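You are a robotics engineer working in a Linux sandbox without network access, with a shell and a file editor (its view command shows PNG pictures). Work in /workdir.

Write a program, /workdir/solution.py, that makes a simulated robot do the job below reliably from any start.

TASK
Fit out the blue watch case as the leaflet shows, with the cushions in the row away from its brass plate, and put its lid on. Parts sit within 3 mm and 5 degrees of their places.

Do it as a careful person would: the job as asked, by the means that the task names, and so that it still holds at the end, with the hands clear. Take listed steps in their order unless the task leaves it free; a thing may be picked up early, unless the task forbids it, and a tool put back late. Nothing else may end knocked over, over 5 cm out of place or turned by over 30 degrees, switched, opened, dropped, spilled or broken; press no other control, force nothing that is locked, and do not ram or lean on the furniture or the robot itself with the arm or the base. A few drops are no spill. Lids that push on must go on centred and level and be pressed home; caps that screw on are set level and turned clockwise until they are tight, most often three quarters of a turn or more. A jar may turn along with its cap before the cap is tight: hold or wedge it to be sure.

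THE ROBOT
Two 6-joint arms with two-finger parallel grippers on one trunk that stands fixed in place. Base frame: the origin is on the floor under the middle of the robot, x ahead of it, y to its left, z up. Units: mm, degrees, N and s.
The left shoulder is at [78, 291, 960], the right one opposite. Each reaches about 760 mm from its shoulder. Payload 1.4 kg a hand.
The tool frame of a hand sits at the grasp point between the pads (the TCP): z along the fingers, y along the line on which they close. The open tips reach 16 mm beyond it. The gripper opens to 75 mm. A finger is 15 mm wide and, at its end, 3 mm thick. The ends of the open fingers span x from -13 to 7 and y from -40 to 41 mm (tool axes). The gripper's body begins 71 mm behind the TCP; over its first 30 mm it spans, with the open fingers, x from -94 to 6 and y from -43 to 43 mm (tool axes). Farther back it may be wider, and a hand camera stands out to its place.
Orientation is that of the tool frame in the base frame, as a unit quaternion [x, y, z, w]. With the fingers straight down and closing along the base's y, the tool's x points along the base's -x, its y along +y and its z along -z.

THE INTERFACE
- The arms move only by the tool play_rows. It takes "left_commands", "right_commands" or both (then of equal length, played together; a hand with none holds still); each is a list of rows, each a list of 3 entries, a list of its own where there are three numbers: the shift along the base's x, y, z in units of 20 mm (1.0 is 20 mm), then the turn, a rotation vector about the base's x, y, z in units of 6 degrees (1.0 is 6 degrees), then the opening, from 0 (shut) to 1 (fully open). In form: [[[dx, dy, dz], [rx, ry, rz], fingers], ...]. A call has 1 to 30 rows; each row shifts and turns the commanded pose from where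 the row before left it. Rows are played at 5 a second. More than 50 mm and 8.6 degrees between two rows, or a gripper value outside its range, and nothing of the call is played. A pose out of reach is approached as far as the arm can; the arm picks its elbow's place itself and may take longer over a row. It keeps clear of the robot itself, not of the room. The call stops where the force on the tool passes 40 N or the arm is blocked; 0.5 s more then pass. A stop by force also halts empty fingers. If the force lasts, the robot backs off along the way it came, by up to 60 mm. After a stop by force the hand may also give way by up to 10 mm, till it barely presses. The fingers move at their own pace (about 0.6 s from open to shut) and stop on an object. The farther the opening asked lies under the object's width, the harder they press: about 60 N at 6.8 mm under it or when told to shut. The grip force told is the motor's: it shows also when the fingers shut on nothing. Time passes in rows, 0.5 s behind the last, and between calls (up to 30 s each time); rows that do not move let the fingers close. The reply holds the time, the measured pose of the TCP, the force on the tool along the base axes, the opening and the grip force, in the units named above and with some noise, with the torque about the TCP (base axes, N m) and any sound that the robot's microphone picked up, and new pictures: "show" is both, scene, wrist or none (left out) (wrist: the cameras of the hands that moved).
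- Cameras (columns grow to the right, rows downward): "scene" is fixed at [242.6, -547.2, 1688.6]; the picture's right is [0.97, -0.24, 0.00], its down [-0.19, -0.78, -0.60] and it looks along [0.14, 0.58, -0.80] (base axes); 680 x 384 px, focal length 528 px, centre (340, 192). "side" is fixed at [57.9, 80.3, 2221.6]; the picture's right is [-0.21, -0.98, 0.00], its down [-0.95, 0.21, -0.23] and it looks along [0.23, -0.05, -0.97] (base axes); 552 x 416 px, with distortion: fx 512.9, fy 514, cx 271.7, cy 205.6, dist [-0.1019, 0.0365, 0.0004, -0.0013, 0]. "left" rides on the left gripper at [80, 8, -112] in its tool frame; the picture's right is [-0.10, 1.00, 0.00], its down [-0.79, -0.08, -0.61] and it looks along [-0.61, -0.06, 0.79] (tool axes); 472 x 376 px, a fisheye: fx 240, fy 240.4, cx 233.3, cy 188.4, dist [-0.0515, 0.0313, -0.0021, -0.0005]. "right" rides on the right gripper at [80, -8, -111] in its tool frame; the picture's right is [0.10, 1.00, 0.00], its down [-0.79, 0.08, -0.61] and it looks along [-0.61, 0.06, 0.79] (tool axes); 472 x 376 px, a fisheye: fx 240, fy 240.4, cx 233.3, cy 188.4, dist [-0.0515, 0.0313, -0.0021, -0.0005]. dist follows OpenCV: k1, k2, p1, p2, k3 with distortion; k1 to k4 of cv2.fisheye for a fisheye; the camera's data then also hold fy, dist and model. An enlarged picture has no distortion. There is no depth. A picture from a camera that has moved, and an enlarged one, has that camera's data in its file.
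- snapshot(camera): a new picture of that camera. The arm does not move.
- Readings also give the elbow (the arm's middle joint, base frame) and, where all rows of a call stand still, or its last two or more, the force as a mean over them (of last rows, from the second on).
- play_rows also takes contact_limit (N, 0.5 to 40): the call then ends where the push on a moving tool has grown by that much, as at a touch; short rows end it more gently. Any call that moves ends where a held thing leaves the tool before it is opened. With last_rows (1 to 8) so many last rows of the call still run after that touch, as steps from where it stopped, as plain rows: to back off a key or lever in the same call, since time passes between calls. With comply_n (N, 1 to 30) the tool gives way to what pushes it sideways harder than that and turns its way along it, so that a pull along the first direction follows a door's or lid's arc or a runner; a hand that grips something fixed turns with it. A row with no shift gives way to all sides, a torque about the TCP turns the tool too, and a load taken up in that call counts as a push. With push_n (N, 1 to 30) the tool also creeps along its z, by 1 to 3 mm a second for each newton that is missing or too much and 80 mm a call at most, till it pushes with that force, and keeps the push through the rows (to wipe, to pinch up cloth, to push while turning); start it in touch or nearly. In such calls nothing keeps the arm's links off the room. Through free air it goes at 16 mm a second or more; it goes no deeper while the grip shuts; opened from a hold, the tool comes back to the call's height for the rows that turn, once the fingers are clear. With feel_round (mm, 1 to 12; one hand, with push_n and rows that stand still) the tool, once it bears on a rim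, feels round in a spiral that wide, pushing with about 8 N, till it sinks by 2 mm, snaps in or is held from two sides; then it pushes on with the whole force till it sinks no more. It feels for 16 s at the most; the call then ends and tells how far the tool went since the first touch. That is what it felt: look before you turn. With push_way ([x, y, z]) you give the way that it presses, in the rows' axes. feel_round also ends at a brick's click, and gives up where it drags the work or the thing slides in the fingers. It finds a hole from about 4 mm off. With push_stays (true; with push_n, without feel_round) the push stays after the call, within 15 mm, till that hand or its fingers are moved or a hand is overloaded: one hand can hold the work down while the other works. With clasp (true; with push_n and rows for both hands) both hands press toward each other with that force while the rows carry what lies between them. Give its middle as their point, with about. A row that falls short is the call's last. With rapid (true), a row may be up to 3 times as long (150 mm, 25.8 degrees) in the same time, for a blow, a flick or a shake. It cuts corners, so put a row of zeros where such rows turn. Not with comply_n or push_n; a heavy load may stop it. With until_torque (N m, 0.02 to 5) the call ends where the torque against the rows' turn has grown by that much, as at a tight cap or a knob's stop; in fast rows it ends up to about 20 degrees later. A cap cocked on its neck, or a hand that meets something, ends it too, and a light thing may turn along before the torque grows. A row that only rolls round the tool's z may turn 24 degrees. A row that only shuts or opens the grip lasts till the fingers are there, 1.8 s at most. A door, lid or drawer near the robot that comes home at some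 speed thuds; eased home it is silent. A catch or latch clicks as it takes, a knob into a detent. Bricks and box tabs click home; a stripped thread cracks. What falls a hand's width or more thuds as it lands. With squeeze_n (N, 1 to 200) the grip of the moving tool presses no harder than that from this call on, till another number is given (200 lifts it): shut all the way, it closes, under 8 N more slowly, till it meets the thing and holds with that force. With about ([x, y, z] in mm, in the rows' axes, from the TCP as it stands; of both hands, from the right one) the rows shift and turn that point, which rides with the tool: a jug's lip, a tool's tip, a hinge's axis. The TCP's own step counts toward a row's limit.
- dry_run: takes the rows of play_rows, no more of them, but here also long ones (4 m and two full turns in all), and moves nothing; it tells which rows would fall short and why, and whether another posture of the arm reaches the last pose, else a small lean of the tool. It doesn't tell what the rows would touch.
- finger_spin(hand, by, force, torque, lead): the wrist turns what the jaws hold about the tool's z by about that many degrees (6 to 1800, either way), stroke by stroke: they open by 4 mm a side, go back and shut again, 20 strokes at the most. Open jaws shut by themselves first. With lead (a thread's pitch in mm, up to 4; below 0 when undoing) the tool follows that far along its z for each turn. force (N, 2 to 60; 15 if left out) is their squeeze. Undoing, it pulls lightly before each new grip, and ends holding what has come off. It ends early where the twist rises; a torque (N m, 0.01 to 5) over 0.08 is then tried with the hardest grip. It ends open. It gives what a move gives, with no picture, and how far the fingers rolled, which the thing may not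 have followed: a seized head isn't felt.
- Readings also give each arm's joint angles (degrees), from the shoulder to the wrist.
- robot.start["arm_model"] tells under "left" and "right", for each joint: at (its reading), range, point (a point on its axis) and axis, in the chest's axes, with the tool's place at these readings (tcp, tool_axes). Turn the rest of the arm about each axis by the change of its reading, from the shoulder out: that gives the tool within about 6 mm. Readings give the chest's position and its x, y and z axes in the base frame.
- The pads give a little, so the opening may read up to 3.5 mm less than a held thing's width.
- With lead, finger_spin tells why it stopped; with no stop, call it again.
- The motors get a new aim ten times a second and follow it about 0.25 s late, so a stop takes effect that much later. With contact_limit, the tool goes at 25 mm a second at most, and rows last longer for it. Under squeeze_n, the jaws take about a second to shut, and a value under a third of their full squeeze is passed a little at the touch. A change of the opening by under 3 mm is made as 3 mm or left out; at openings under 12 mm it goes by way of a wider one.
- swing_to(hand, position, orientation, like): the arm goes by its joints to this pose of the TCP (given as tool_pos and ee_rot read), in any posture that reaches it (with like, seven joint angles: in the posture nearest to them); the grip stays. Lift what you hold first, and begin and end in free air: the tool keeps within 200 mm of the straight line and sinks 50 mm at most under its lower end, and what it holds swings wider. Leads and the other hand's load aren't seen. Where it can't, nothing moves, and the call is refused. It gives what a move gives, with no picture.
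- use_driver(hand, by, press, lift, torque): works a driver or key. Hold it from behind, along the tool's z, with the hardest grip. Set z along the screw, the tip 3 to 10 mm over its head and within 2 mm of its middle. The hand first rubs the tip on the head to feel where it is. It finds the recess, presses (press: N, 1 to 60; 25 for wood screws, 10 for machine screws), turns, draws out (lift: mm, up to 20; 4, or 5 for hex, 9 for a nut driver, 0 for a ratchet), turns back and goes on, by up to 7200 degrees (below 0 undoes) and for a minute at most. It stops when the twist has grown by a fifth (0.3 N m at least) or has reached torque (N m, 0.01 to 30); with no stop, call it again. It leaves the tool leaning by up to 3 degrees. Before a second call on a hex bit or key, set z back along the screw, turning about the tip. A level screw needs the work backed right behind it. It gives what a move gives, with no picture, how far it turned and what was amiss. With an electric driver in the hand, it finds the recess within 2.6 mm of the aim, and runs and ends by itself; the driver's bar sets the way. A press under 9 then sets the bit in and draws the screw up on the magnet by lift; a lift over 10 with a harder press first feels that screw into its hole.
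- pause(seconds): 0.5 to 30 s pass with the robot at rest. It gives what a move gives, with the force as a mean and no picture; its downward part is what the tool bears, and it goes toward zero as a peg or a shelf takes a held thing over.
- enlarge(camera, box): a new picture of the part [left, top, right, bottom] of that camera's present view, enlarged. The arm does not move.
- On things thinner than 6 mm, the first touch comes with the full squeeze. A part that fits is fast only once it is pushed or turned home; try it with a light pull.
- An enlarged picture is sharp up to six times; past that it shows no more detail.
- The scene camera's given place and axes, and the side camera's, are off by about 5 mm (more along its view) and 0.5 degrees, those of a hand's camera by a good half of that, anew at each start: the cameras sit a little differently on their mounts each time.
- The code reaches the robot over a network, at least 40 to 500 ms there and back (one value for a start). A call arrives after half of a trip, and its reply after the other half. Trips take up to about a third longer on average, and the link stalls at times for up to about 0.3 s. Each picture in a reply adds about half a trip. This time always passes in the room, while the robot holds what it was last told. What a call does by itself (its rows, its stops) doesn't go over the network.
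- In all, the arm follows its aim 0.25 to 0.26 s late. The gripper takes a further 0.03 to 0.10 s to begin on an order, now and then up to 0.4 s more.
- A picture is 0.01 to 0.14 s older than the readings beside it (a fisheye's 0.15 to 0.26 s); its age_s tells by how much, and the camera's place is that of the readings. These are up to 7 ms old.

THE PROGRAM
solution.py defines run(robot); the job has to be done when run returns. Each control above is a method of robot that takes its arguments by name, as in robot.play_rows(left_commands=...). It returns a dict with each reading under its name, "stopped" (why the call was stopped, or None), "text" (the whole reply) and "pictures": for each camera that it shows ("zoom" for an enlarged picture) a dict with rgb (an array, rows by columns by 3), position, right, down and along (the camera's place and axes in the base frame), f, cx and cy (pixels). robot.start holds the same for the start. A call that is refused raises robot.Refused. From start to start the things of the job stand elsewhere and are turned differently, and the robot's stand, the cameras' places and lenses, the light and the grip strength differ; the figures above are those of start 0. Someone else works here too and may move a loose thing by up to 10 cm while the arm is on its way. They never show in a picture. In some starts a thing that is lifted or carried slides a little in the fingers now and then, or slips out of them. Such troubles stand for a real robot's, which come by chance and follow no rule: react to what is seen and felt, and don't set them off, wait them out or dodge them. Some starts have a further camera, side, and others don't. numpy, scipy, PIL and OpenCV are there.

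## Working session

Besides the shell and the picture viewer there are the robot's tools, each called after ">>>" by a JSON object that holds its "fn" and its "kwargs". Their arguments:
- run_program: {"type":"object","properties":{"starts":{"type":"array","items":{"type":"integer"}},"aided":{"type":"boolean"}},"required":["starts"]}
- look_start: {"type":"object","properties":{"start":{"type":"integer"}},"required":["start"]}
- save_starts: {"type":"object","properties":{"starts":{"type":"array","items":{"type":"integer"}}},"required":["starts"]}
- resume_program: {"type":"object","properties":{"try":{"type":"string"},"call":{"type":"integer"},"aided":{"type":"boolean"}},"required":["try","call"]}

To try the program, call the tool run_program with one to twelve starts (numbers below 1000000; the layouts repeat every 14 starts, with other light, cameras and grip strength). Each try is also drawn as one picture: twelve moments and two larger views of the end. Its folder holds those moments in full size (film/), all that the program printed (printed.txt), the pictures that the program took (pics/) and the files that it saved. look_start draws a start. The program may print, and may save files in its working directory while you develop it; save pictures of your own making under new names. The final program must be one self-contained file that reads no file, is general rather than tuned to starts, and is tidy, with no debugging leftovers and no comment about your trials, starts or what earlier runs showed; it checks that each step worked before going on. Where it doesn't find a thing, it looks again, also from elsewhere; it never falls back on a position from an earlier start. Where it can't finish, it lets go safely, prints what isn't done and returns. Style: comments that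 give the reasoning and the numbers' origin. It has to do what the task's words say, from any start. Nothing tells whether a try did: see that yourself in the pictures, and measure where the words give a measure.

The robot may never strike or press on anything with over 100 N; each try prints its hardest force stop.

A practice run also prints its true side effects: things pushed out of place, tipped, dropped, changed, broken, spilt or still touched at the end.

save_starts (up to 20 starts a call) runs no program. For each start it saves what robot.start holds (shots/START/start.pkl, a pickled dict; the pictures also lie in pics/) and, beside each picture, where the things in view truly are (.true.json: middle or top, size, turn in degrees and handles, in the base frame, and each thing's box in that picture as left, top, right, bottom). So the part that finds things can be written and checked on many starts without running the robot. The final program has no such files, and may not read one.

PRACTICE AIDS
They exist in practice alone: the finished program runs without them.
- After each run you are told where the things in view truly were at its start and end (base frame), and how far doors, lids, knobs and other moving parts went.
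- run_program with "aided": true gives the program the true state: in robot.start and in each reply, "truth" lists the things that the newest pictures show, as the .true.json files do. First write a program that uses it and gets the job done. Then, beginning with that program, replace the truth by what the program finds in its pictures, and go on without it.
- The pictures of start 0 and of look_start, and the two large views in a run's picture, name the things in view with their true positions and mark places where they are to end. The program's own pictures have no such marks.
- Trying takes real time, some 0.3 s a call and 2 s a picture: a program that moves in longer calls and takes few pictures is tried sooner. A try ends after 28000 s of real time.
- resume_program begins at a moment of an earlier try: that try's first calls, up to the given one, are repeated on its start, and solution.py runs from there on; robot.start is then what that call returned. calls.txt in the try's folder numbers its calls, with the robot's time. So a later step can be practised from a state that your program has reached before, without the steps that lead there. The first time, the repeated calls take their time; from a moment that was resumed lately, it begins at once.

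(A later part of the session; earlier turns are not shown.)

>>> {"fn": "run_program", "kwargs": {"starts": [400,401,402,403,404,405,406,407,408,409,410,411]}}

```text
start 400: the program ran to its end; ended at 1513 s after 811 calls; force stops 0; side effects: none; picture: runs/031_start400/film.png
truly, at the start (base frame, mm): watch case middle [609.0, 54.0, 758.0], turned -80.0 degrees; long divider middle [457.0, 58.0, 762.0], turned -92.0 degrees; short divider middle [425.0, 59.0, 762.0], turned -92.0 degrees; short divider middle [393.0, 60.0, 762.0], turned -92.0 degrees; short divider middle [361.0, 61.0, 762.0], turned -92.0 degrees; watch cushion middle [473.0, -309.0, 761.0], turned 87.0 degrees; watch cushion middle [550.0, -177.0, 761.0], turned 27.0 degrees; watch cushion middle [556.0, -326.0, 761.0], turned -91.0 degrees; watch cushion middle [711.0, -294.0, 761.0], turned 75.0 degrees; ring roll middle [483.0, -158.0, 760.0], turned -4.0 degrees; ring roll middle [390.0, -89.0, 760.0], turned 46.0 degrees; ring roll middle [720.0, -192.0, 760.0], turned 58.0 degrees; cufflink pad middle [385.0, -288.0, 760.0], turned 64.0 degrees; stud coffer middle [408.0, -202.0, 761.0], turned -92.0 degrees; case lid middle [531.0, 355.0, 767.0], turned 131.0 degrees; divider holder middle [409.0, 59.0, 749.0], turned -92.0 degrees
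truly, at the end (base frame, mm): watch case middle [543.0, 53.0, 758.0], turned -90.0 degrees; long divider middle [544.0, 53.0, 760.0], turned -90.0 degrees; short divider middle [543.0, 113.0, 760.0], turned 0.0 degrees; short divider middle [543.0, 52.0, 760.0], turned 0.0 degrees; short divider middle [544.0, -7.0, 760.0], turned 0.0 degrees; watch cushion middle [573.0, 24.0, 767.0], turned 90.0 degrees; watch cushion middle [573.0, 82.0, 767.0], turned 88.0 degrees; watch cushion middle [573.0, -36.0, 767.0], turned 91.0 degrees; ring roll middle [514.0, 125.0, 766.0], turned -90.0 degrees; ring roll middle [514.0, 162.0, 766.0], turned 90.0 degrees; ring roll middle [513.0, 143.0, 766.0], turned 90.0 degrees; stud coffer middle [514.0, -36.0, 767.0], turned -180.0 degrees; case lid middle [544.0, 52.0, 796.0], turned 90.0 degrees; thumb nut middle [450.0, 525.0, 747.0], turned -90.0 degrees; thumb nut middle [450.0, 585.0, 747.0], turned -90.0 degrees; bearing cap middle [450.0, 655.0, 746.0], turned -90.0 degrees
The case is fitted out and its lid is on.

start 401: the program ran to its end; ended at 130 s after 65 calls; force stops 0; side effects: none; picture: runs/031_start401/film.png
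truly, at the start (base frame, mm): watch case middle [569.0, 21.0, 758.0], turned -94.0 degrees; long divider middle [423.0, 56.0, 762.0], turned -103.0 degrees; short divider middle [392.0, 63.0, 762.0], turned -103.0 degrees; short divider middle [361.0, 71.0, 762.0], turned -103.0 degrees; short divider middle [329.0, 78.0, 762.0], turned -103.0 degrees; watch cushion middle [479.0, -155.0, 761.0], turned -82.0 degrees; watch cushion middle [370.0, -341.0, 761.0], turned 172.0 degrees; watch cushion middle [621.0, -164.0, 761.0], turned 144.0 degrees; watch cushion middle [568.0, -253.0, 761.0], turned -85.0 degrees; ring roll middle [375.0, -182.0, 760.0], turned -78.0 degrees; ring roll middle [564.0, -346.0, 760.0], turned -30.0 degrees; ring roll middle [664.0, -342.0, 760.0], turned 129.0 degrees; cufflink pad middle [336.0, -96.0, 760.0], turned 18.0 degrees; stud coffer middle [370.0, -247.0, 761.0], turned -14.0 degrees; case lid middle [485.0, 311.0, 767.0], turned 21.0 degrees; thumb nut middle [400.0, 475.0, 747.0], turned -90.0 degrees
truly, at the end (base frame, mm): watch case middle [611.0, 103.0, 758.0], turned -95.0 degrees; long divider middle [423.0, 56.0, 762.0], turned -103.0 degrees; short divider middle [392.0, 63.0, 762.0], turned -103.0 degrees; short divider middle [361.0, 71.0, 762.0], turned -103.0 degrees; short divider middle [329.0, 78.0, 762.0], turned -103.0 degrees; watch cushion middle [479.0, -155.0, 761.0], turned -82.0 degrees; watch cushion middle [370.0, -341.0, 761.0], turned 172.0 degrees; watch cushion middle [621.0, -164.0, 761.0], turned 144.0 degrees; watch cushion middle [568.0, -253.0, 761.0], turned -85.0 degrees; ring roll middle [375.0, -182.0, 760.0], turned -78.0 degrees; ring roll middle [564.0, -346.0, 760.0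], turned -30.0 degrees; ring roll middle [664.0, -342.0, 760.0], turned 129.0 degrees; cufflink pad middle [336.0, -96.0, 760.0], turned 18.0 degrees; stud coffer middle [370.0, -247.0, 761.0], turned -14.0 degrees; case lid middle [485.0, 311.0, 767.0], turned 21.0 degrees; thumb nut middle [400.0, 475.0, 747.0], turned -90.0 degrees
Setback: the case has been moved.
Setback: no hand can take the long divider to its place.
Setback: no hand can take the long divider to its place.
Setback: no hand can take the long divider to its place.
Setback: no hand can take the long divider to its place.
Setback: no hand can take the long divider to its place.
Setback: no hand can take the long divider to its place.
Setback: no hand can take the long divider to its place.
Setback: no hand can take the long divider to its place.
Setback: no hand can take the long divider to its place.
Setback: no hand can take the long divider to its place.
Setback: no hand can take the long divider to its place.
Setback: no hand can take the long divider to its place.
Setback: no hand can take the long divider to its place.
Setback: no hand can take the long divider to its place.
Setback: no hand can take the long divider to its place.
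Not in place: long divider, short divider, short divider, short divider, cushion, cushion, cushion, cushion, roll, roll, roll, pad, coffer, lid.

start 402: the program ran to its end; ended at 1308 s after 739 calls; force stops 0; side effects: none; picture: runs/031_start402/film.png
truly, at the start (base frame, mm): watch case middle [569.0, 110.0, 758.0], turned -91.0 degrees; long divider middle [436.0, 110.0, 762.0], turned -90.0 degrees; short divider middle [404.0, 110.0, 762.0], turned -90.0 degrees; short divider middle [372.0, 110.0, 762.0], turned -90.0 degrees; short divider middle [340.0, 110.0, 762.0], turned -90.0 degrees; watch cushion middle [553.0, -68.0, 761.0], turned -75.0 degrees; watch cushion middle [606.0, -261.0, 761.0], turned 53.0 degrees; watch cushion middle [625.0, -147.0, 761.0], turned 129.0 degrees; watch cushion middle [372.0, -252.0, 761.0], turned 74.0 degrees; ring roll middle [420.0, -135.0, 760.0], turned -68.0 degrees; ring roll middle [332.0, -67.0, 760.0], turned 116.0 degrees; ring roll middle [431.0, -60.0, 760.0], turned -144.0 degrees; cufflink pad middle [348.0, 229.0, 760.0], turned 121.0 degrees; stud coffer middle [501.0, -148.0, 761.0], turned -176.0 degrees; case lid middle [435.0, 377.0, 767.0], turned -10.0 degrees; divider holder middle [388.0, 110.0, 749.0], turned -90.0 degrees
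truly, at the end (base frame, mm): watch case middle [536.0, 141.0, 758.0], turned -90.0 degrees; long divider middle [537.0, 141.0, 760.0], turned -90.0 degrees; short divider middle [537.0, 141.0, 760.0], turned 0.0 degrees; short divider middle [536.0, 201.0, 760.0], turned 0.0 degrees; short divider middle [537.0, 81.0, 760.0], turned 0.0 degrees; watch cushion middle [566.0, 172.0, 767.0], turned 89.0 degrees; watch cushion middle [566.0, 111.0, 767.0], turned -90.0 degrees; watch cushion middle [567.0, 51.0, 767.0], turned 91.0 degrees; watch cushion middle [566.0, 232.0, 767.0], turned 90.0 degrees; ring roll middle [506.0, 231.0, 766.0], turned 90.0 degrees; ring roll middle [507.0, 250.0, 766.0], turned 90.0 degrees; ring roll middle [507.0, 212.0, 766.0], turned -90.0 degrees; cufflink pad middle [507.0, 171.0, 766.0], turned 0.0 degrees; stud coffer middle [507.0, 52.0, 767.0], turned 0.0 degrees; case lid middle [537.0, 140.0, 796.0], turned -90.0 degrees; thumb nut middle [400.0, 575.0, 747.0], turned -90.0 degrees
The case is fitted out and its lid is on.

start 403: the program ran to its end; ended at 1245 s after 724 calls; force stops 0; side effects: none; picture: runs/031_start403/film.png
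truly, at the start (base frame, mm): watch case middle [669.0, -6.0, 758.0], turned -124.0 degrees; long divider middle [591.0, 122.0, 762.0], turned -131.0 degrees; short divider middle [567.0, 143.0, 762.0], turned -131.0 degrees; short divider middle [543.0, 164.0, 762.0], turned -131.0 degrees; short divider middle [518.0, 185.0, 762.0], turned -131.0 degrees; watch cushion middle [582.0, -173.0, 761.0], turned -128.0 degrees; watch cushion middle [675.0, -351.0, 761.0], turned -26.0 degrees; watch cushion middle [482.0, -156.0, 761.0], turned -98.0 degrees; watch cushion middle [476.0, -343.0, 761.0], turned 124.0 degrees; ring roll middle [349.0, 34.0, 760.0], turned -157.0 degrees; ring roll middle [335.0, -161.0, 760.0], turned 156.0 degrees; ring roll middle [407.0, -84.0, 760.0], turned -72.0 degrees; cufflink pad middle [426.0, 65.0, 760.0], turned -96.0 degrees; stud coffer middle [299.0, -95.0, 761.0], turned 135.0 degrees; case lid middle [792.0, 222.0, 767.0], turned -41.0 degrees
truly, at the end (base frame, mm): watch case middle [669.0, -6.0, 758.0], turned -124.0 degrees; long divider middle [591.0, 122.0, 762.0], turned -131.0 degrees; short divider middle [567.0, 143.0, 762.0], turned -131.0 degrees; short divider middle [543.0, 164.0, 762.0], turned -131.0 degrees; short divider middle [518.0, 185.0, 762.0], turned -131.0 degrees; watch cushion middle [582.0, -173.0, 761.0], turned -128.0 degrees; watch cushion middle [675.0, -351.0, 761.0], turned -26.0 degrees; watch cushion middle [482.0, -156.0, 761.0], turned -98.0 degrees; watch cushion middle [476.0, -343.0, 761.0], turned 124.0 degrees; ring roll middle [349.0, 34.0, 760.0], turned -157.0 degrees; ring roll middle [335.0, -161.0, 760.0], turned 156.0 degrees; ring roll middle [407.0, -84.0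, 760.0], turned -72.0 degrees; cufflink pad middle [426.0, 65.0, 760.0], turned -96.0 degrees; stud coffer middle [299.0, -95.0, 761.0], turned 135.0 degrees; case lid middle [792.0, 222.0, 767.0], turned -41.0 degrees
Setback: not found: lid.
Setback: not found: lid.
Setback: not found: lid.
Setback: not found: lid.
Setback: not found: lid.
Setback: not found: lid.
Setback: not found: lid.
Setback: not found: lid.
Setback: not found: lid.
Setback: not found: lid.
Setback: not found: lid.
Setback: not found: lid.
Setback: not found: lid.
Setback: not found: lid.
Setback: not found: lid.
Setback: not found: lid.
Not in place: long divider, short divider, short divider, short divider, cushion, cushion, cushion, cushion, roll, roll, roll, pad, coffer, lid.

start 404: the program ran to its end; ended at 1353 s after 794 calls; force stops 0; side effects: none; picture: runs/031_start404/film.png
truly, at the start (base frame, mm): watch case middle [610.0, 57.0, 758.0], turned -88.0 degrees; long divider middle [460.0, 60.0, 762.0], turned -90.0 degrees; short divider middle [428.0, 61.0, 762.0], turned -90.0 degrees; short divider middle [396.0, 61.0, 762.0], turned -90.0 degrees; short divider middle [364.0, 61.0, 762.0], turned -90.0 degrees; watch cushion middle [522.0, -262.0, 761.0], turned -1.0 degrees; watch cushion middle [582.0, -151.0, 761.0], turned 51.0 degrees; watch cushion middle [682.0, -293.0, 761.0], turned -133.0 degrees; watch cushion middle [686.0, -176.0, 761.0], turned -4.0 degrees; ring roll middle [461.0, -314.0, 760.0], turned -6.0 degrees; ring roll middle [399.0, -71.0, 760.0], turned -109.0 degrees; ring roll middle [496.0, -206.0, 760.0], turned 99.0 degrees; cufflink pad middle [377.0, -149.0, 760.0], turned -16.0 degrees; stud coffer middle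 [394.0, -274.0, 761.0], turned 129.0 degrees; case lid middle [465.0, 338.0, 767.0], turned -100.0 degrees; thumb nut middle [450.0, 525.0, 747.0], turned -90.0 degrees
truly, at the end (base frame, mm): watch case middle [553.0, 55.0, 758.0], turned -87.0 degrees; long divider middle [554.0, 55.0, 760.0], turned -87.0 degrees; short divider middle [552.0, 115.0, 760.0], turned 3.0 degrees; short divider middle [554.0, 55.0, 760.0], turned 3.0 degrees; short divider middle [557.0, -5.0, 760.0], turned 3.0 degrees; watch cushion middle [580.0, 147.0, 767.0], turned 93.0 degrees; watch cushion middle [583.0, 86.0, 767.0], turned -88.0 degrees; watch cushion middle [588.0, -34.0, 767.0], turned -87.0 degrees; watch cushion middle [585.0, 26.0, 767.0], turned 92.0 degrees; ring roll middle [521.0, 143.0, 766.0], turned 93.0 degrees; ring roll middle [520.0, 162.0, 766.0], turned -87.0 degrees; ring roll middle [522.0, 125.0, 766.0], turned 93.0 degrees; cufflink pad middle [523.0, 83.0, 766.0], turned 3.0 degrees; stud coffer middle [529.0, -36.0, 767.0], turned 92.0 degrees; case lid middle [555.0, 54.0, 796.0], turned 93.0 degrees; guide deck middle [600.0, 555.0, 748.0], turned 0.0 degrees
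The case is fitted out and its lid is on.

start 405: the program ran to its end; ended at 1347 s after 724 calls; force stops 0; side effects: none; picture: runs/031_start405/film.png
truly, at the start (base frame, mm): watch case middle [586.0, 71.0, 758.0], turned -93.0 degrees; long divider middle [464.0, 74.0, 762.0], turned -80.0 degrees; short divider middle [433.0, 69.0, 762.0], turned -80.0 degrees; short divider middle [401.0, 63.0, 762.0], turned -80.0 degrees; short divider middle [370.0, 57.0, 762.0], turned -80.0 degrees; watch cushion middle [675.0, -142.0, 761.0], turned -83.0 degrees; watch cushion middle [532.0, -318.0, 761.0], turned 71.0 degrees; watch cushion middle [401.0, -289.0, 761.0], turned 8.0 degrees; watch cushion middle [608.0, -218.0, 761.0], turned 80.0 degrees; ring roll middle [345.0, 281.0, 760.0], turned 160.0 degrees; ring roll middle [316.0, -239.0, 760.0], turned 53.0 degrees; ring roll middle [374.0, -50.0, 760.0], turned -62.0 degrees; cufflink pad middle [482.0, -141.0, 760.0], turned 3.0 degrees; stud coffer middle [395.0, -157.0, 761.0], turned -38.0 degrees; case lid middle [518.0, 357.0, 767.0], turned -45.0 degrees; divider holder middle [417.0, 66.0, 749.0], turned -80.0 degrees
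truly, at the end (base frame, mm): watch case middle [558.0, 75.0, 758.0], turned -81.0 degrees; long divider middle [559.0, 75.0, 760.0], turned -81.0 degrees; short divider middle [550.0, 135.0, 760.0], turned 9.0 degrees; short divider middle [559.0, 75.0, 760.0], turned 9.0 degrees; short divider middle [567.0, 16.0, 760.0], turned 9.0 degrees; watch cushion middle [601.0, -7.0, 767.0], turned -80.0 degrees; watch cushion middle [584.0, 109.0, 767.0], turned -81.0 degrees; watch cushion middle [575.0, 169.0, 767.0], turned 99.0 degrees; watch cushion middle [592.0, 50.0, 767.0], turned -81.0 degrees; ring roll middle [512.0, 178.0, 766.0], turned 99.0 degrees; ring roll middle [516.0, 160.0, 766.0], turned 99.0 degrees; ring roll middle [519.0, 141.0, 766.0], turned 99.0 degrees; cufflink pad middle [525.0, 100.0, 766.0], turned 9.0 degrees; stud coffer middle [542.0, -18.0, 767.0], turned 9.0 degrees; case lid middle [559.0, 75.0, 796.0], turned -81.0 degrees; thumb nut middle [400.0, 525.0, 747.0], turned -90.0 degrees
Setback: the cushion has been moved.
The case is fitted out and its lid is on.

start 406: the program ran to its end; ended at 1126 s after 697 calls; force stops 0; side effects: none; picture: runs/031_start406/film.png
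truly, at the start (base frame, mm): watch case middle [537.0, 152.0, 758.0], turned -92.0 degrees; long divider middle [389.0, 127.0, 762.0], turned -108.0 degrees; short divider middle [359.0, 137.0, 762.0], turned -108.0 degrees; short divider middle [328.0, 147.0, 762.0], turned -108.0 degrees; short divider middle [298.0, 158.0, 762.0], turned -108.0 degrees; watch cushion middle [699.0, -119.0, 761.0], turned 28.0 degrees; watch cushion middle [298.0, 22.0, 761.0], turned 45.0 degrees; watch cushion middle [530.0, -23.0, 761.0], turned -89.0 degrees; watch cushion middle [568.0, -117.0, 761.0], turned -81.0 degrees; ring roll middle [479.0, -125.0, 760.0], turned -59.0 degrees; ring roll middle [365.0, -213.0, 760.0], turned 131.0 degrees; ring roll middle [532.0, -224.0, 760.0], turned 67.0 degrees; cufflink pad middle [379.0, -123.0, 760.0], turned -129.0 degrees; stud coffer middle [292.0, -139.0, 761.0], turned -87.0 degrees; case lid middle [423.0, 452.0, 767.0], turned -151.0 degrees; divider holder middle [344.0, 142.0, 749.0], turned -108.0 degrees
truly, at the end (base frame, mm): watch case middle [535.0, 153.0, 758.0], turned -92.0 degrees; long divider middle [536.0, 154.0, 760.0], turned -92.0 degrees; short divider middle [538.0, 214.0, 760.0], turned 178.0 degrees; short divider middle [535.0, 153.0, 760.0], turned 178.0 degrees; short divider middle [533.0, 94.0, 760.0], turned -2.0 degrees; watch cushion middle [561.0, 61.0, 767.0], turned 88.0 degrees; watch cushion middle [569.0, 244.0, 767.0], turned 88.0 degrees; watch cushion middle [566.0, 181.0, 767.0], turned -92.0 degrees; watch cushion middle [564.0, 122.0, 767.0], turned 87.0 degrees; ring roll middle [510.0, 263.0, 766.0], turned 88.0 degrees; ring roll middle [509.0, 226.0, 766.0],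 turned -92.0 degrees; ring roll middle [509.0, 245.0, 766.0], turned -92.0 degrees; cufflink pad middle [507.0, 185.0, 766.0], turned 178.0 degrees; stud coffer middle [502.0, 65.0, 767.0], turned -3.0 degrees; case lid middle [536.0, 153.0, 796.0], turned 88.0 degrees; thumb nut middle [350.0, 625.0, 747.0], turned -90.0 degrees
The case is fitted out and its lid is on.

start 407: the program ran to its end; ended at 1505 s after 801 calls; force stops 0; side effects: none; picture: runs/031_start407/film.png
truly, at the start (base frame, mm): watch case middle [555.0, 133.0, 758.0], turned -96.0 degrees; long divider middle [407.0, 95.0, 762.0], turned -91.0 degrees; short divider middle [375.0, 95.0, 762.0], turned -91.0 degrees; short divider middle [343.0, 95.0, 762.0], turned -91.0 degrees; short divider middle [311.0, 96.0, 762.0], turned -91.0 degrees; watch cushion middle [348.0, -244.0, 761.0], turned 7.0 degrees; watch cushion middle [531.0, -88.0, 761.0], turned -9.0 degrees; watch cushion middle [523.0, -169.0, 761.0], turned 166.0 degrees; watch cushion middle [724.0, -149.0, 761.0], turned -91.0 degrees; ring roll middle [665.0, -84.0, 760.0], turned -83.0 degrees; ring roll middle [411.0, -256.0, 760.0], turned 12.0 degrees; ring roll middle [410.0, -141.0, 760.0], turned -6.0 degrees; cufflink pad middle [602.0, -174.0, 760.0], turned 0.0 degrees; stud coffer middle [351.0, -103.0, 761.0], turned -103.0 degrees; case lid middle [535.0, 413.0, 767.0], turned 86.0 degrees; divider holder middle [359.0, 95.0, 749.0], turned -91.0 degrees
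truly, at the end (base frame, mm): watch case middle [498.0, 134.0, 758.0], turned -90.0 degrees; long divider middle [499.0, 134.0, 760.0], turned -90.0 degrees; short divider middle [499.0, 194.0, 760.0], turned 0.0 degrees; short divider middle [499.0, 134.0, 760.0], turned 0.0 degrees; short divider middle [499.0, 74.0, 760.0], turned 0.0 degrees; watch cushion middle [528.0, 224.0, 767.0], turned -90.0 degrees; watch cushion middle [529.0, 104.0, 767.0], turned 90.0 degrees; watch cushion middle [529.0, 166.0, 767.0], turned -91.0 degrees; watch cushion middle [529.0, 44.0, 767.0], turned 90.0 degrees; ring roll middle [469.0, 225.0, 766.0], turned -90.0 degrees; ring roll middle [469.0, 205.0, 766.0], turned 90.0 degrees; ring roll middle [469.0, 243.0, 766.0], turned 90.0 degrees; cufflink pad middle [469.0, 164.0, 766.0], turned 180.0 degrees; stud coffer middle [470.0, 44.0, 767.0], turned -90.0 degrees; case lid middle [499.0, 134.0, 796.0], turned -90.0 degrees; thumb nut middle [400.0, 575.0, 747.0], turned -90.0 degrees
The case is fitted out and its lid is on.

start 408: the program ran to its end; ended at 1291 s after 724 calls; force stops 0; side effects: none; picture: runs/031_start408/film.png
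truly, at the start (base frame, mm): watch case middle [545.0, 114.0, 758.0], turned -90.0 degrees; long divider middle [447.0, 153.0, 762.0], turned -91.0 degrees; short divider middle [416.0, 154.0, 762.0], turned -91.0 degrees; short divider middle [384.0, 154.0, 762.0], turned -91.0 degrees; short divider middle [352.0, 155.0, 762.0], turned -91.0 degrees; watch cushion middle [492.0, -57.0, 761.0], turned 99.0 degrees; watch cushion middle [720.0, -190.0, 761.0], turned -82.0 degrees; watch cushion middle [628.0, -76.0, 761.0], turned -93.0 degrees; watch cushion middle [479.0, -243.0, 761.0], turned -119.0 degrees; ring roll middle [640.0, -245.0, 760.0], turned -19.0 degrees; ring roll middle [451.0, -130.0, 760.0], turned 175.0 degrees; ring roll middle [569.0, -198.0, 760.0], turned -94.0 degrees; cufflink pad middle [344.0, -58.0, 760.0], turned -177.0 degrees; stud coffer middle [333.0, -246.0, 761.0], turned 16.0 degrees; case lid middle [541.0, 407.0, 767.0], turned -4.0 degrees; divider holder middle [400.0, 154.0, 749.0], turned -91.0 degrees
truly, at the end (base frame, mm): watch case middle [545.0, 112.0, 758.0], turned -89.0 degrees; long divider middle [546.0, 112.0, 760.0], turned -89.0 degrees; short divider middle [546.0, 112.0, 760.0], turned 1.0 degrees; short divider middle [545.0, 173.0, 760.0], turned 1.0 degrees; short divider middle [547.0, 53.0, 760.0], turned 1.0 degrees; watch cushion middle [574.0, 203.0, 767.0], turned 91.0 degrees; watch cushion middle [577.0, 22.0, 767.0], turned -89.0 degrees; watch cushion middle [576.0, 82.0, 767.0], turned -89.0 degrees; watch cushion middle [575.0, 143.0, 767.0], turned 91.0 degrees; ring roll middle [515.0, 202.0, 766.0], turned 91.0 degrees; ring roll middle [514.0, 221.0, 766.0], turned -89.0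 degrees; ring roll middle [515.0, 183.0, 766.0], turned -89.0 degrees; cufflink pad middle [516.0, 143.0, 766.0], turned -179.0 degrees; stud coffer middle [518.0, 23.0, 767.0], turned 91.0 degrees; case lid middle [546.0, 112.0, 796.0], turned -89.0 degrees; thumb nut middle [400.0, 575.0, 747.0], turned -90.0 degrees
The case is fitted out and its lid is on.

start 409: the program ran to its end; ended at 1838 s after 931 calls; force stops 0; side effects: none; picture: runs/031_start409/film.png
truly, at the start (base frame, mm): watch case middle [564.0, 156.0, 758.0], turned -101.0 degrees; long divider middle [417.0, 134.0, 762.0], turned -97.0 degrees; short divider middle [385.0, 138.0, 762.0], turned -97.0 degrees; short divider middle [353.0, 141.0, 762.0], turned -97.0 degrees; short divider middle [322.0, 145.0, 762.0], turned -97.0 degrees; watch cushion middle [681.0, -65.0, 761.0], turned -58.0 degrees; watch cushion middle [361.0, -175.0, 761.0], turned 18.0 degrees; watch cushion middle [449.0, -136.0, 761.0], turned 130.0 degrees; watch cushion middle [705.0, -177.0, 761.0], turned -159.0 degrees; ring roll middle [579.0, -209.0, 760.0], turned -114.0 degrees; ring roll middle [577.0, -36.0, 760.0], turned -129.0 degrees; ring roll middle [604.0, -140.0, 760.0], turned 112.0 degrees; cufflink pad middle [345.0, 275.0, 760.0], turned -30.0 degrees; stud coffer middle [403.0, -50.0, 761.0], turned 72.0 degrees; case lid middle [470.0, 421.0, 767.0], turned -8.0 degrees; divider holder middle [369.0, 139.0, 749.0], turned -97.0 degrees
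truly, at the end (base frame, mm): watch case middle [518.0, 183.0, 758.0], turned -96.0 degrees; long divider middle [519.0, 183.0, 760.0], turned -96.0 degrees; short divider middle [519.0, 183.0, 760.0], turned -6.0 degrees; short divider middle [525.0, 243.0, 760.0], turned -6.0 degrees; short divider middle [513.0, 124.0, 760.0], turned -6.0 degrees; watch cushion middle [539.0, 91.0, 767.0], turned -96.0 degrees; watch cushion middle [558.0, 268.0, 767.0], turned 84.0 degrees; watch cushion middle [552.0, 211.0, 767.0], turned -98.0 degrees; watch cushion middle [545.0, 149.0, 767.0], turned -96.0 degrees; ring roll middle [497.0, 257.0, 766.0], turned 84.0 degrees; ring roll middle [501.0, 295.0, 766.0], turned -96.0 degrees; ring roll middle [498.0, 276.0, 766.0], turned -96.0 degrees; cufflink pad middle [493.0, 217.0, 766.0], turned 174.0 degrees; stud coffer middle [480.0, 98.0, 767.0], turned 84.0 degrees; case lid middle [520.0, 182.0, 796.0], turned -96.0 degrees; thumb nut middle [400.0, 625.0, 747.0], turned -90.0 degrees
The long divider does not go in as it is held, and is put back.
The case is fitted out and its lid is on.

start 410: the program ran to its end; ended at 1325 s after 739 calls; force stops 0; side effects: none; picture: runs/031_start410/film.png
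truly, at the start (base frame, mm): watch case middle [521.0, 208.0, 758.0], turned -101.0 degrees; long divider middle [367.0, 223.0, 762.0], turned -96.0 degrees; short divider middle [335.0, 226.0, 762.0], turned -96.0 degrees; short divider middle [303.0, 230.0, 762.0], turned -96.0 degrees; short divider middle [272.0, 233.0, 762.0], turned -96.0 degrees; watch cushion middle [472.0, -166.0, 761.0], turned 14.0 degrees; watch cushion middle [308.0, -23.0, 761.0], turned 1.0 degrees; watch cushion middle [580.0, -147.0, 761.0], turned -15.0 degrees; watch cushion middle [702.0, -46.0, 761.0], turned 158.0 degrees; ring roll middle [295.0, 68.0, 760.0], turned -151.0 degrees; ring roll middle [565.0, 13.0, 760.0], turned 92.0 degrees; ring roll middle [578.0, -59.0, 760.0], turned -11.0 degrees; cufflink pad middle [431.0, 17.0, 760.0], turned -13.0 degrees; stud coffer middle [432.0, -73.0, 761.0], turned -74.0 degrees; case lid middle [450.0, 498.0, 767.0], turned 151.0 degrees; divider holder middle [319.0, 228.0, 749.0], turned -96.0 degrees
truly, at the end (base frame, mm): watch case middle [518.0, 209.0, 758.0], turned -101.0 degrees; long divider middle [519.0, 209.0, 760.0], turned -101.0 degrees; short divider middle [531.0, 268.0, 760.0], turned -11.0 degrees; short divider middle [507.0, 150.0, 760.0], turned -11.0 degrees; short divider middle [519.0, 208.0, 760.0], turned 169.0 degrees; watch cushion middle [554.0, 231.0, 767.0], turned -102.0 degrees; watch cushion middle [565.0, 289.0, 767.0], turned 79.0 degrees; watch cushion middle [543.0, 174.0, 767.0], turned 79.0 degrees; watch cushion middle [531.0, 115.0, 767.0], turned -101.0 degrees; ring roll middle [511.0, 320.0, 766.0], turned -101.0 degrees; ring roll middle [507.0, 302.0, 766.0], turned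 -101.0 degrees; ring roll middle [504.0, 284.0, 766.0], turned 79.0 degrees; cufflink pad middle [495.0, 245.0, 766.0], turned -11.0 degrees; stud coffer middle [473.0, 127.0, 767.0], turned -12.0 degrees; case lid middle [519.0, 209.0, 796.0], turned 79.0 degrees; divider holder middle [318.0, 228.0, 749.0], turned -95.0 degrees
The case is fitted out and its lid is on.

start 411: the program ran to its end; ended at 1232 s after 759 calls; force stops 0; side effects: none; picture: runs/031_start411/film.png
truly, at the start (base frame, mm): watch case middle [593.0, 111.0, 758.0], turned -89.0 degrees; long divider middle [483.0, 108.0, 762.0], turned -96.0 degrees; short divider middle [451.0, 112.0, 762.0], turned -96.0 degrees; short divider middle [419.0, 115.0, 762.0], turned -96.0 degrees; short divider middle [387.0, 118.0, 762.0], turned -96.0 degrees; watch cushion middle [546.0, -62.0, 761.0], turned -9.0 degrees; watch cushion middle [463.0, -127.0, 761.0], turned -143.0 degrees; watch cushion middle [675.0, -96.0, 761.0], turned 152.0 degrees; watch cushion middle [673.0, -191.0, 761.0], turned 176.0 degrees; ring roll middle [410.0, -247.0, 760.0], turned -41.0 degrees; ring roll middle [535.0, -138.0, 760.0], turned -13.0 degrees; ring roll middle [651.0, -268.0, 760.0], turned -65.0 degrees; cufflink pad middle [413.0, -40.0, 760.0], turned -153.0 degrees; stud coffer middle [491.0, -230.0, 761.0], turned 148.0 degrees; case lid middle [541.0, 409.0, 767.0], turned 29.0 degrees; divider holder middle [435.0, 113.0, 749.0], turned -96.0 degrees
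truly, at the end (base frame, mm): watch case middle [583.0, 158.0, 758.0], turned -84.0 degrees; long divider middle [584.0, 158.0, 760.0], turned -84.0 degrees; short divider middle [578.0, 218.0, 760.0], turned 6.0 degrees; short divider middle [584.0, 158.0, 760.0], turned 6.0 degrees; short divider middle [590.0, 99.0, 760.0], turned 6.0 degrees; watch cushion middle [611.0, 191.0, 767.0], turned 96.0 degrees; watch cushion middle [604.0, 251.0, 767.0], turned -84.0 degrees; watch cushion middle [623.0, 71.0, 767.0], turned 96.0 degrees; watch cushion middle [617.0, 131.0, 767.0], turned -84.0 degrees; ring roll middle [543.0, 263.0, 766.0], turned -84.0 degrees; ring roll middle [548.0, 226.0, 766.0], turned -84.0 degrees; ring roll middle [545.0, 244.0, 766.0], turned -84.0 degrees; cufflink pad middle [552.0, 185.0, 766.0], turned -174.0 degrees; stud coffer middle [564.0, 66.0, 767.0], turned 96.0 degrees; case lid middle [585.0, 158.0, 796.0], turned -84.0 degrees; thumb nut middle [450.0, 575.0, 747.0], turned -90.0 degrees
The case is fitted out and its lid is on.
```

```bash
cd /workdir; ls; ls runs | tail -20; wc -l src/*
```

```text
ba.py
ba4.pkl
ba4b.pkl
base0.py
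build.py
chk.py
col.pkl
cov.py
devwrap.py
dv.py
ed.py
exp1.py
exp2.py
exp3.py
exp4.py
exp5.py
exp5a.py
exp5b.py
exp6.py
exp6a.py
exp6b.py
exp7.py
f0.py
f1.py
f2.py
f3.py
f4.py
f5.py
f6.py
fake.py
final_031.txt
fs.py
held.py
inhand.py
jq.py
kin_old.py
lg.py
pics
pl.py
rep.py
rep2.py
replay.py
runs
s1.py
s2.py
s3.py
s4.py
s5.py
s6.py
shapes_param.py
shots
solution.py
src
src_012
src_015
src_018
src_019
src_020
src_022
src_023b
src_025
src_027pre
src_029pre
src_030
src_031
start0
t0.py
t1.py
t10.py
t11.py
t12.py
t13.py
t14.py
t15.py
t16.py
t17.py
t18.py
t19.py
t2.py
t20.py
t21.py
t22.py
t23.py
t24.py
t3.py
t4.py
t5.py
t6.py
t7.py
t8.py
t9.py
ut.py
v
views4.pkl
vis_old.py
030_start310
030_start311
030_start313
030_start314
030_start315
030_start316
030_start317
030_start319
031_start400
031_start401
031_start402
031_start403
031_start404
031_start405
031_start406
031_start407
031_start408
031_start409
031_start410
031_start411
   148 src/arm.py
   172 src/fall.py
   164 src/find.py
   128 src/fit.py
    83 src/geo.py
   476 src/job.py
    41 src/kin.py
   428 src/plan.py
   158 src/shapes.py
   194 src/vis.py
   224 src/world.py
  2216 total
```

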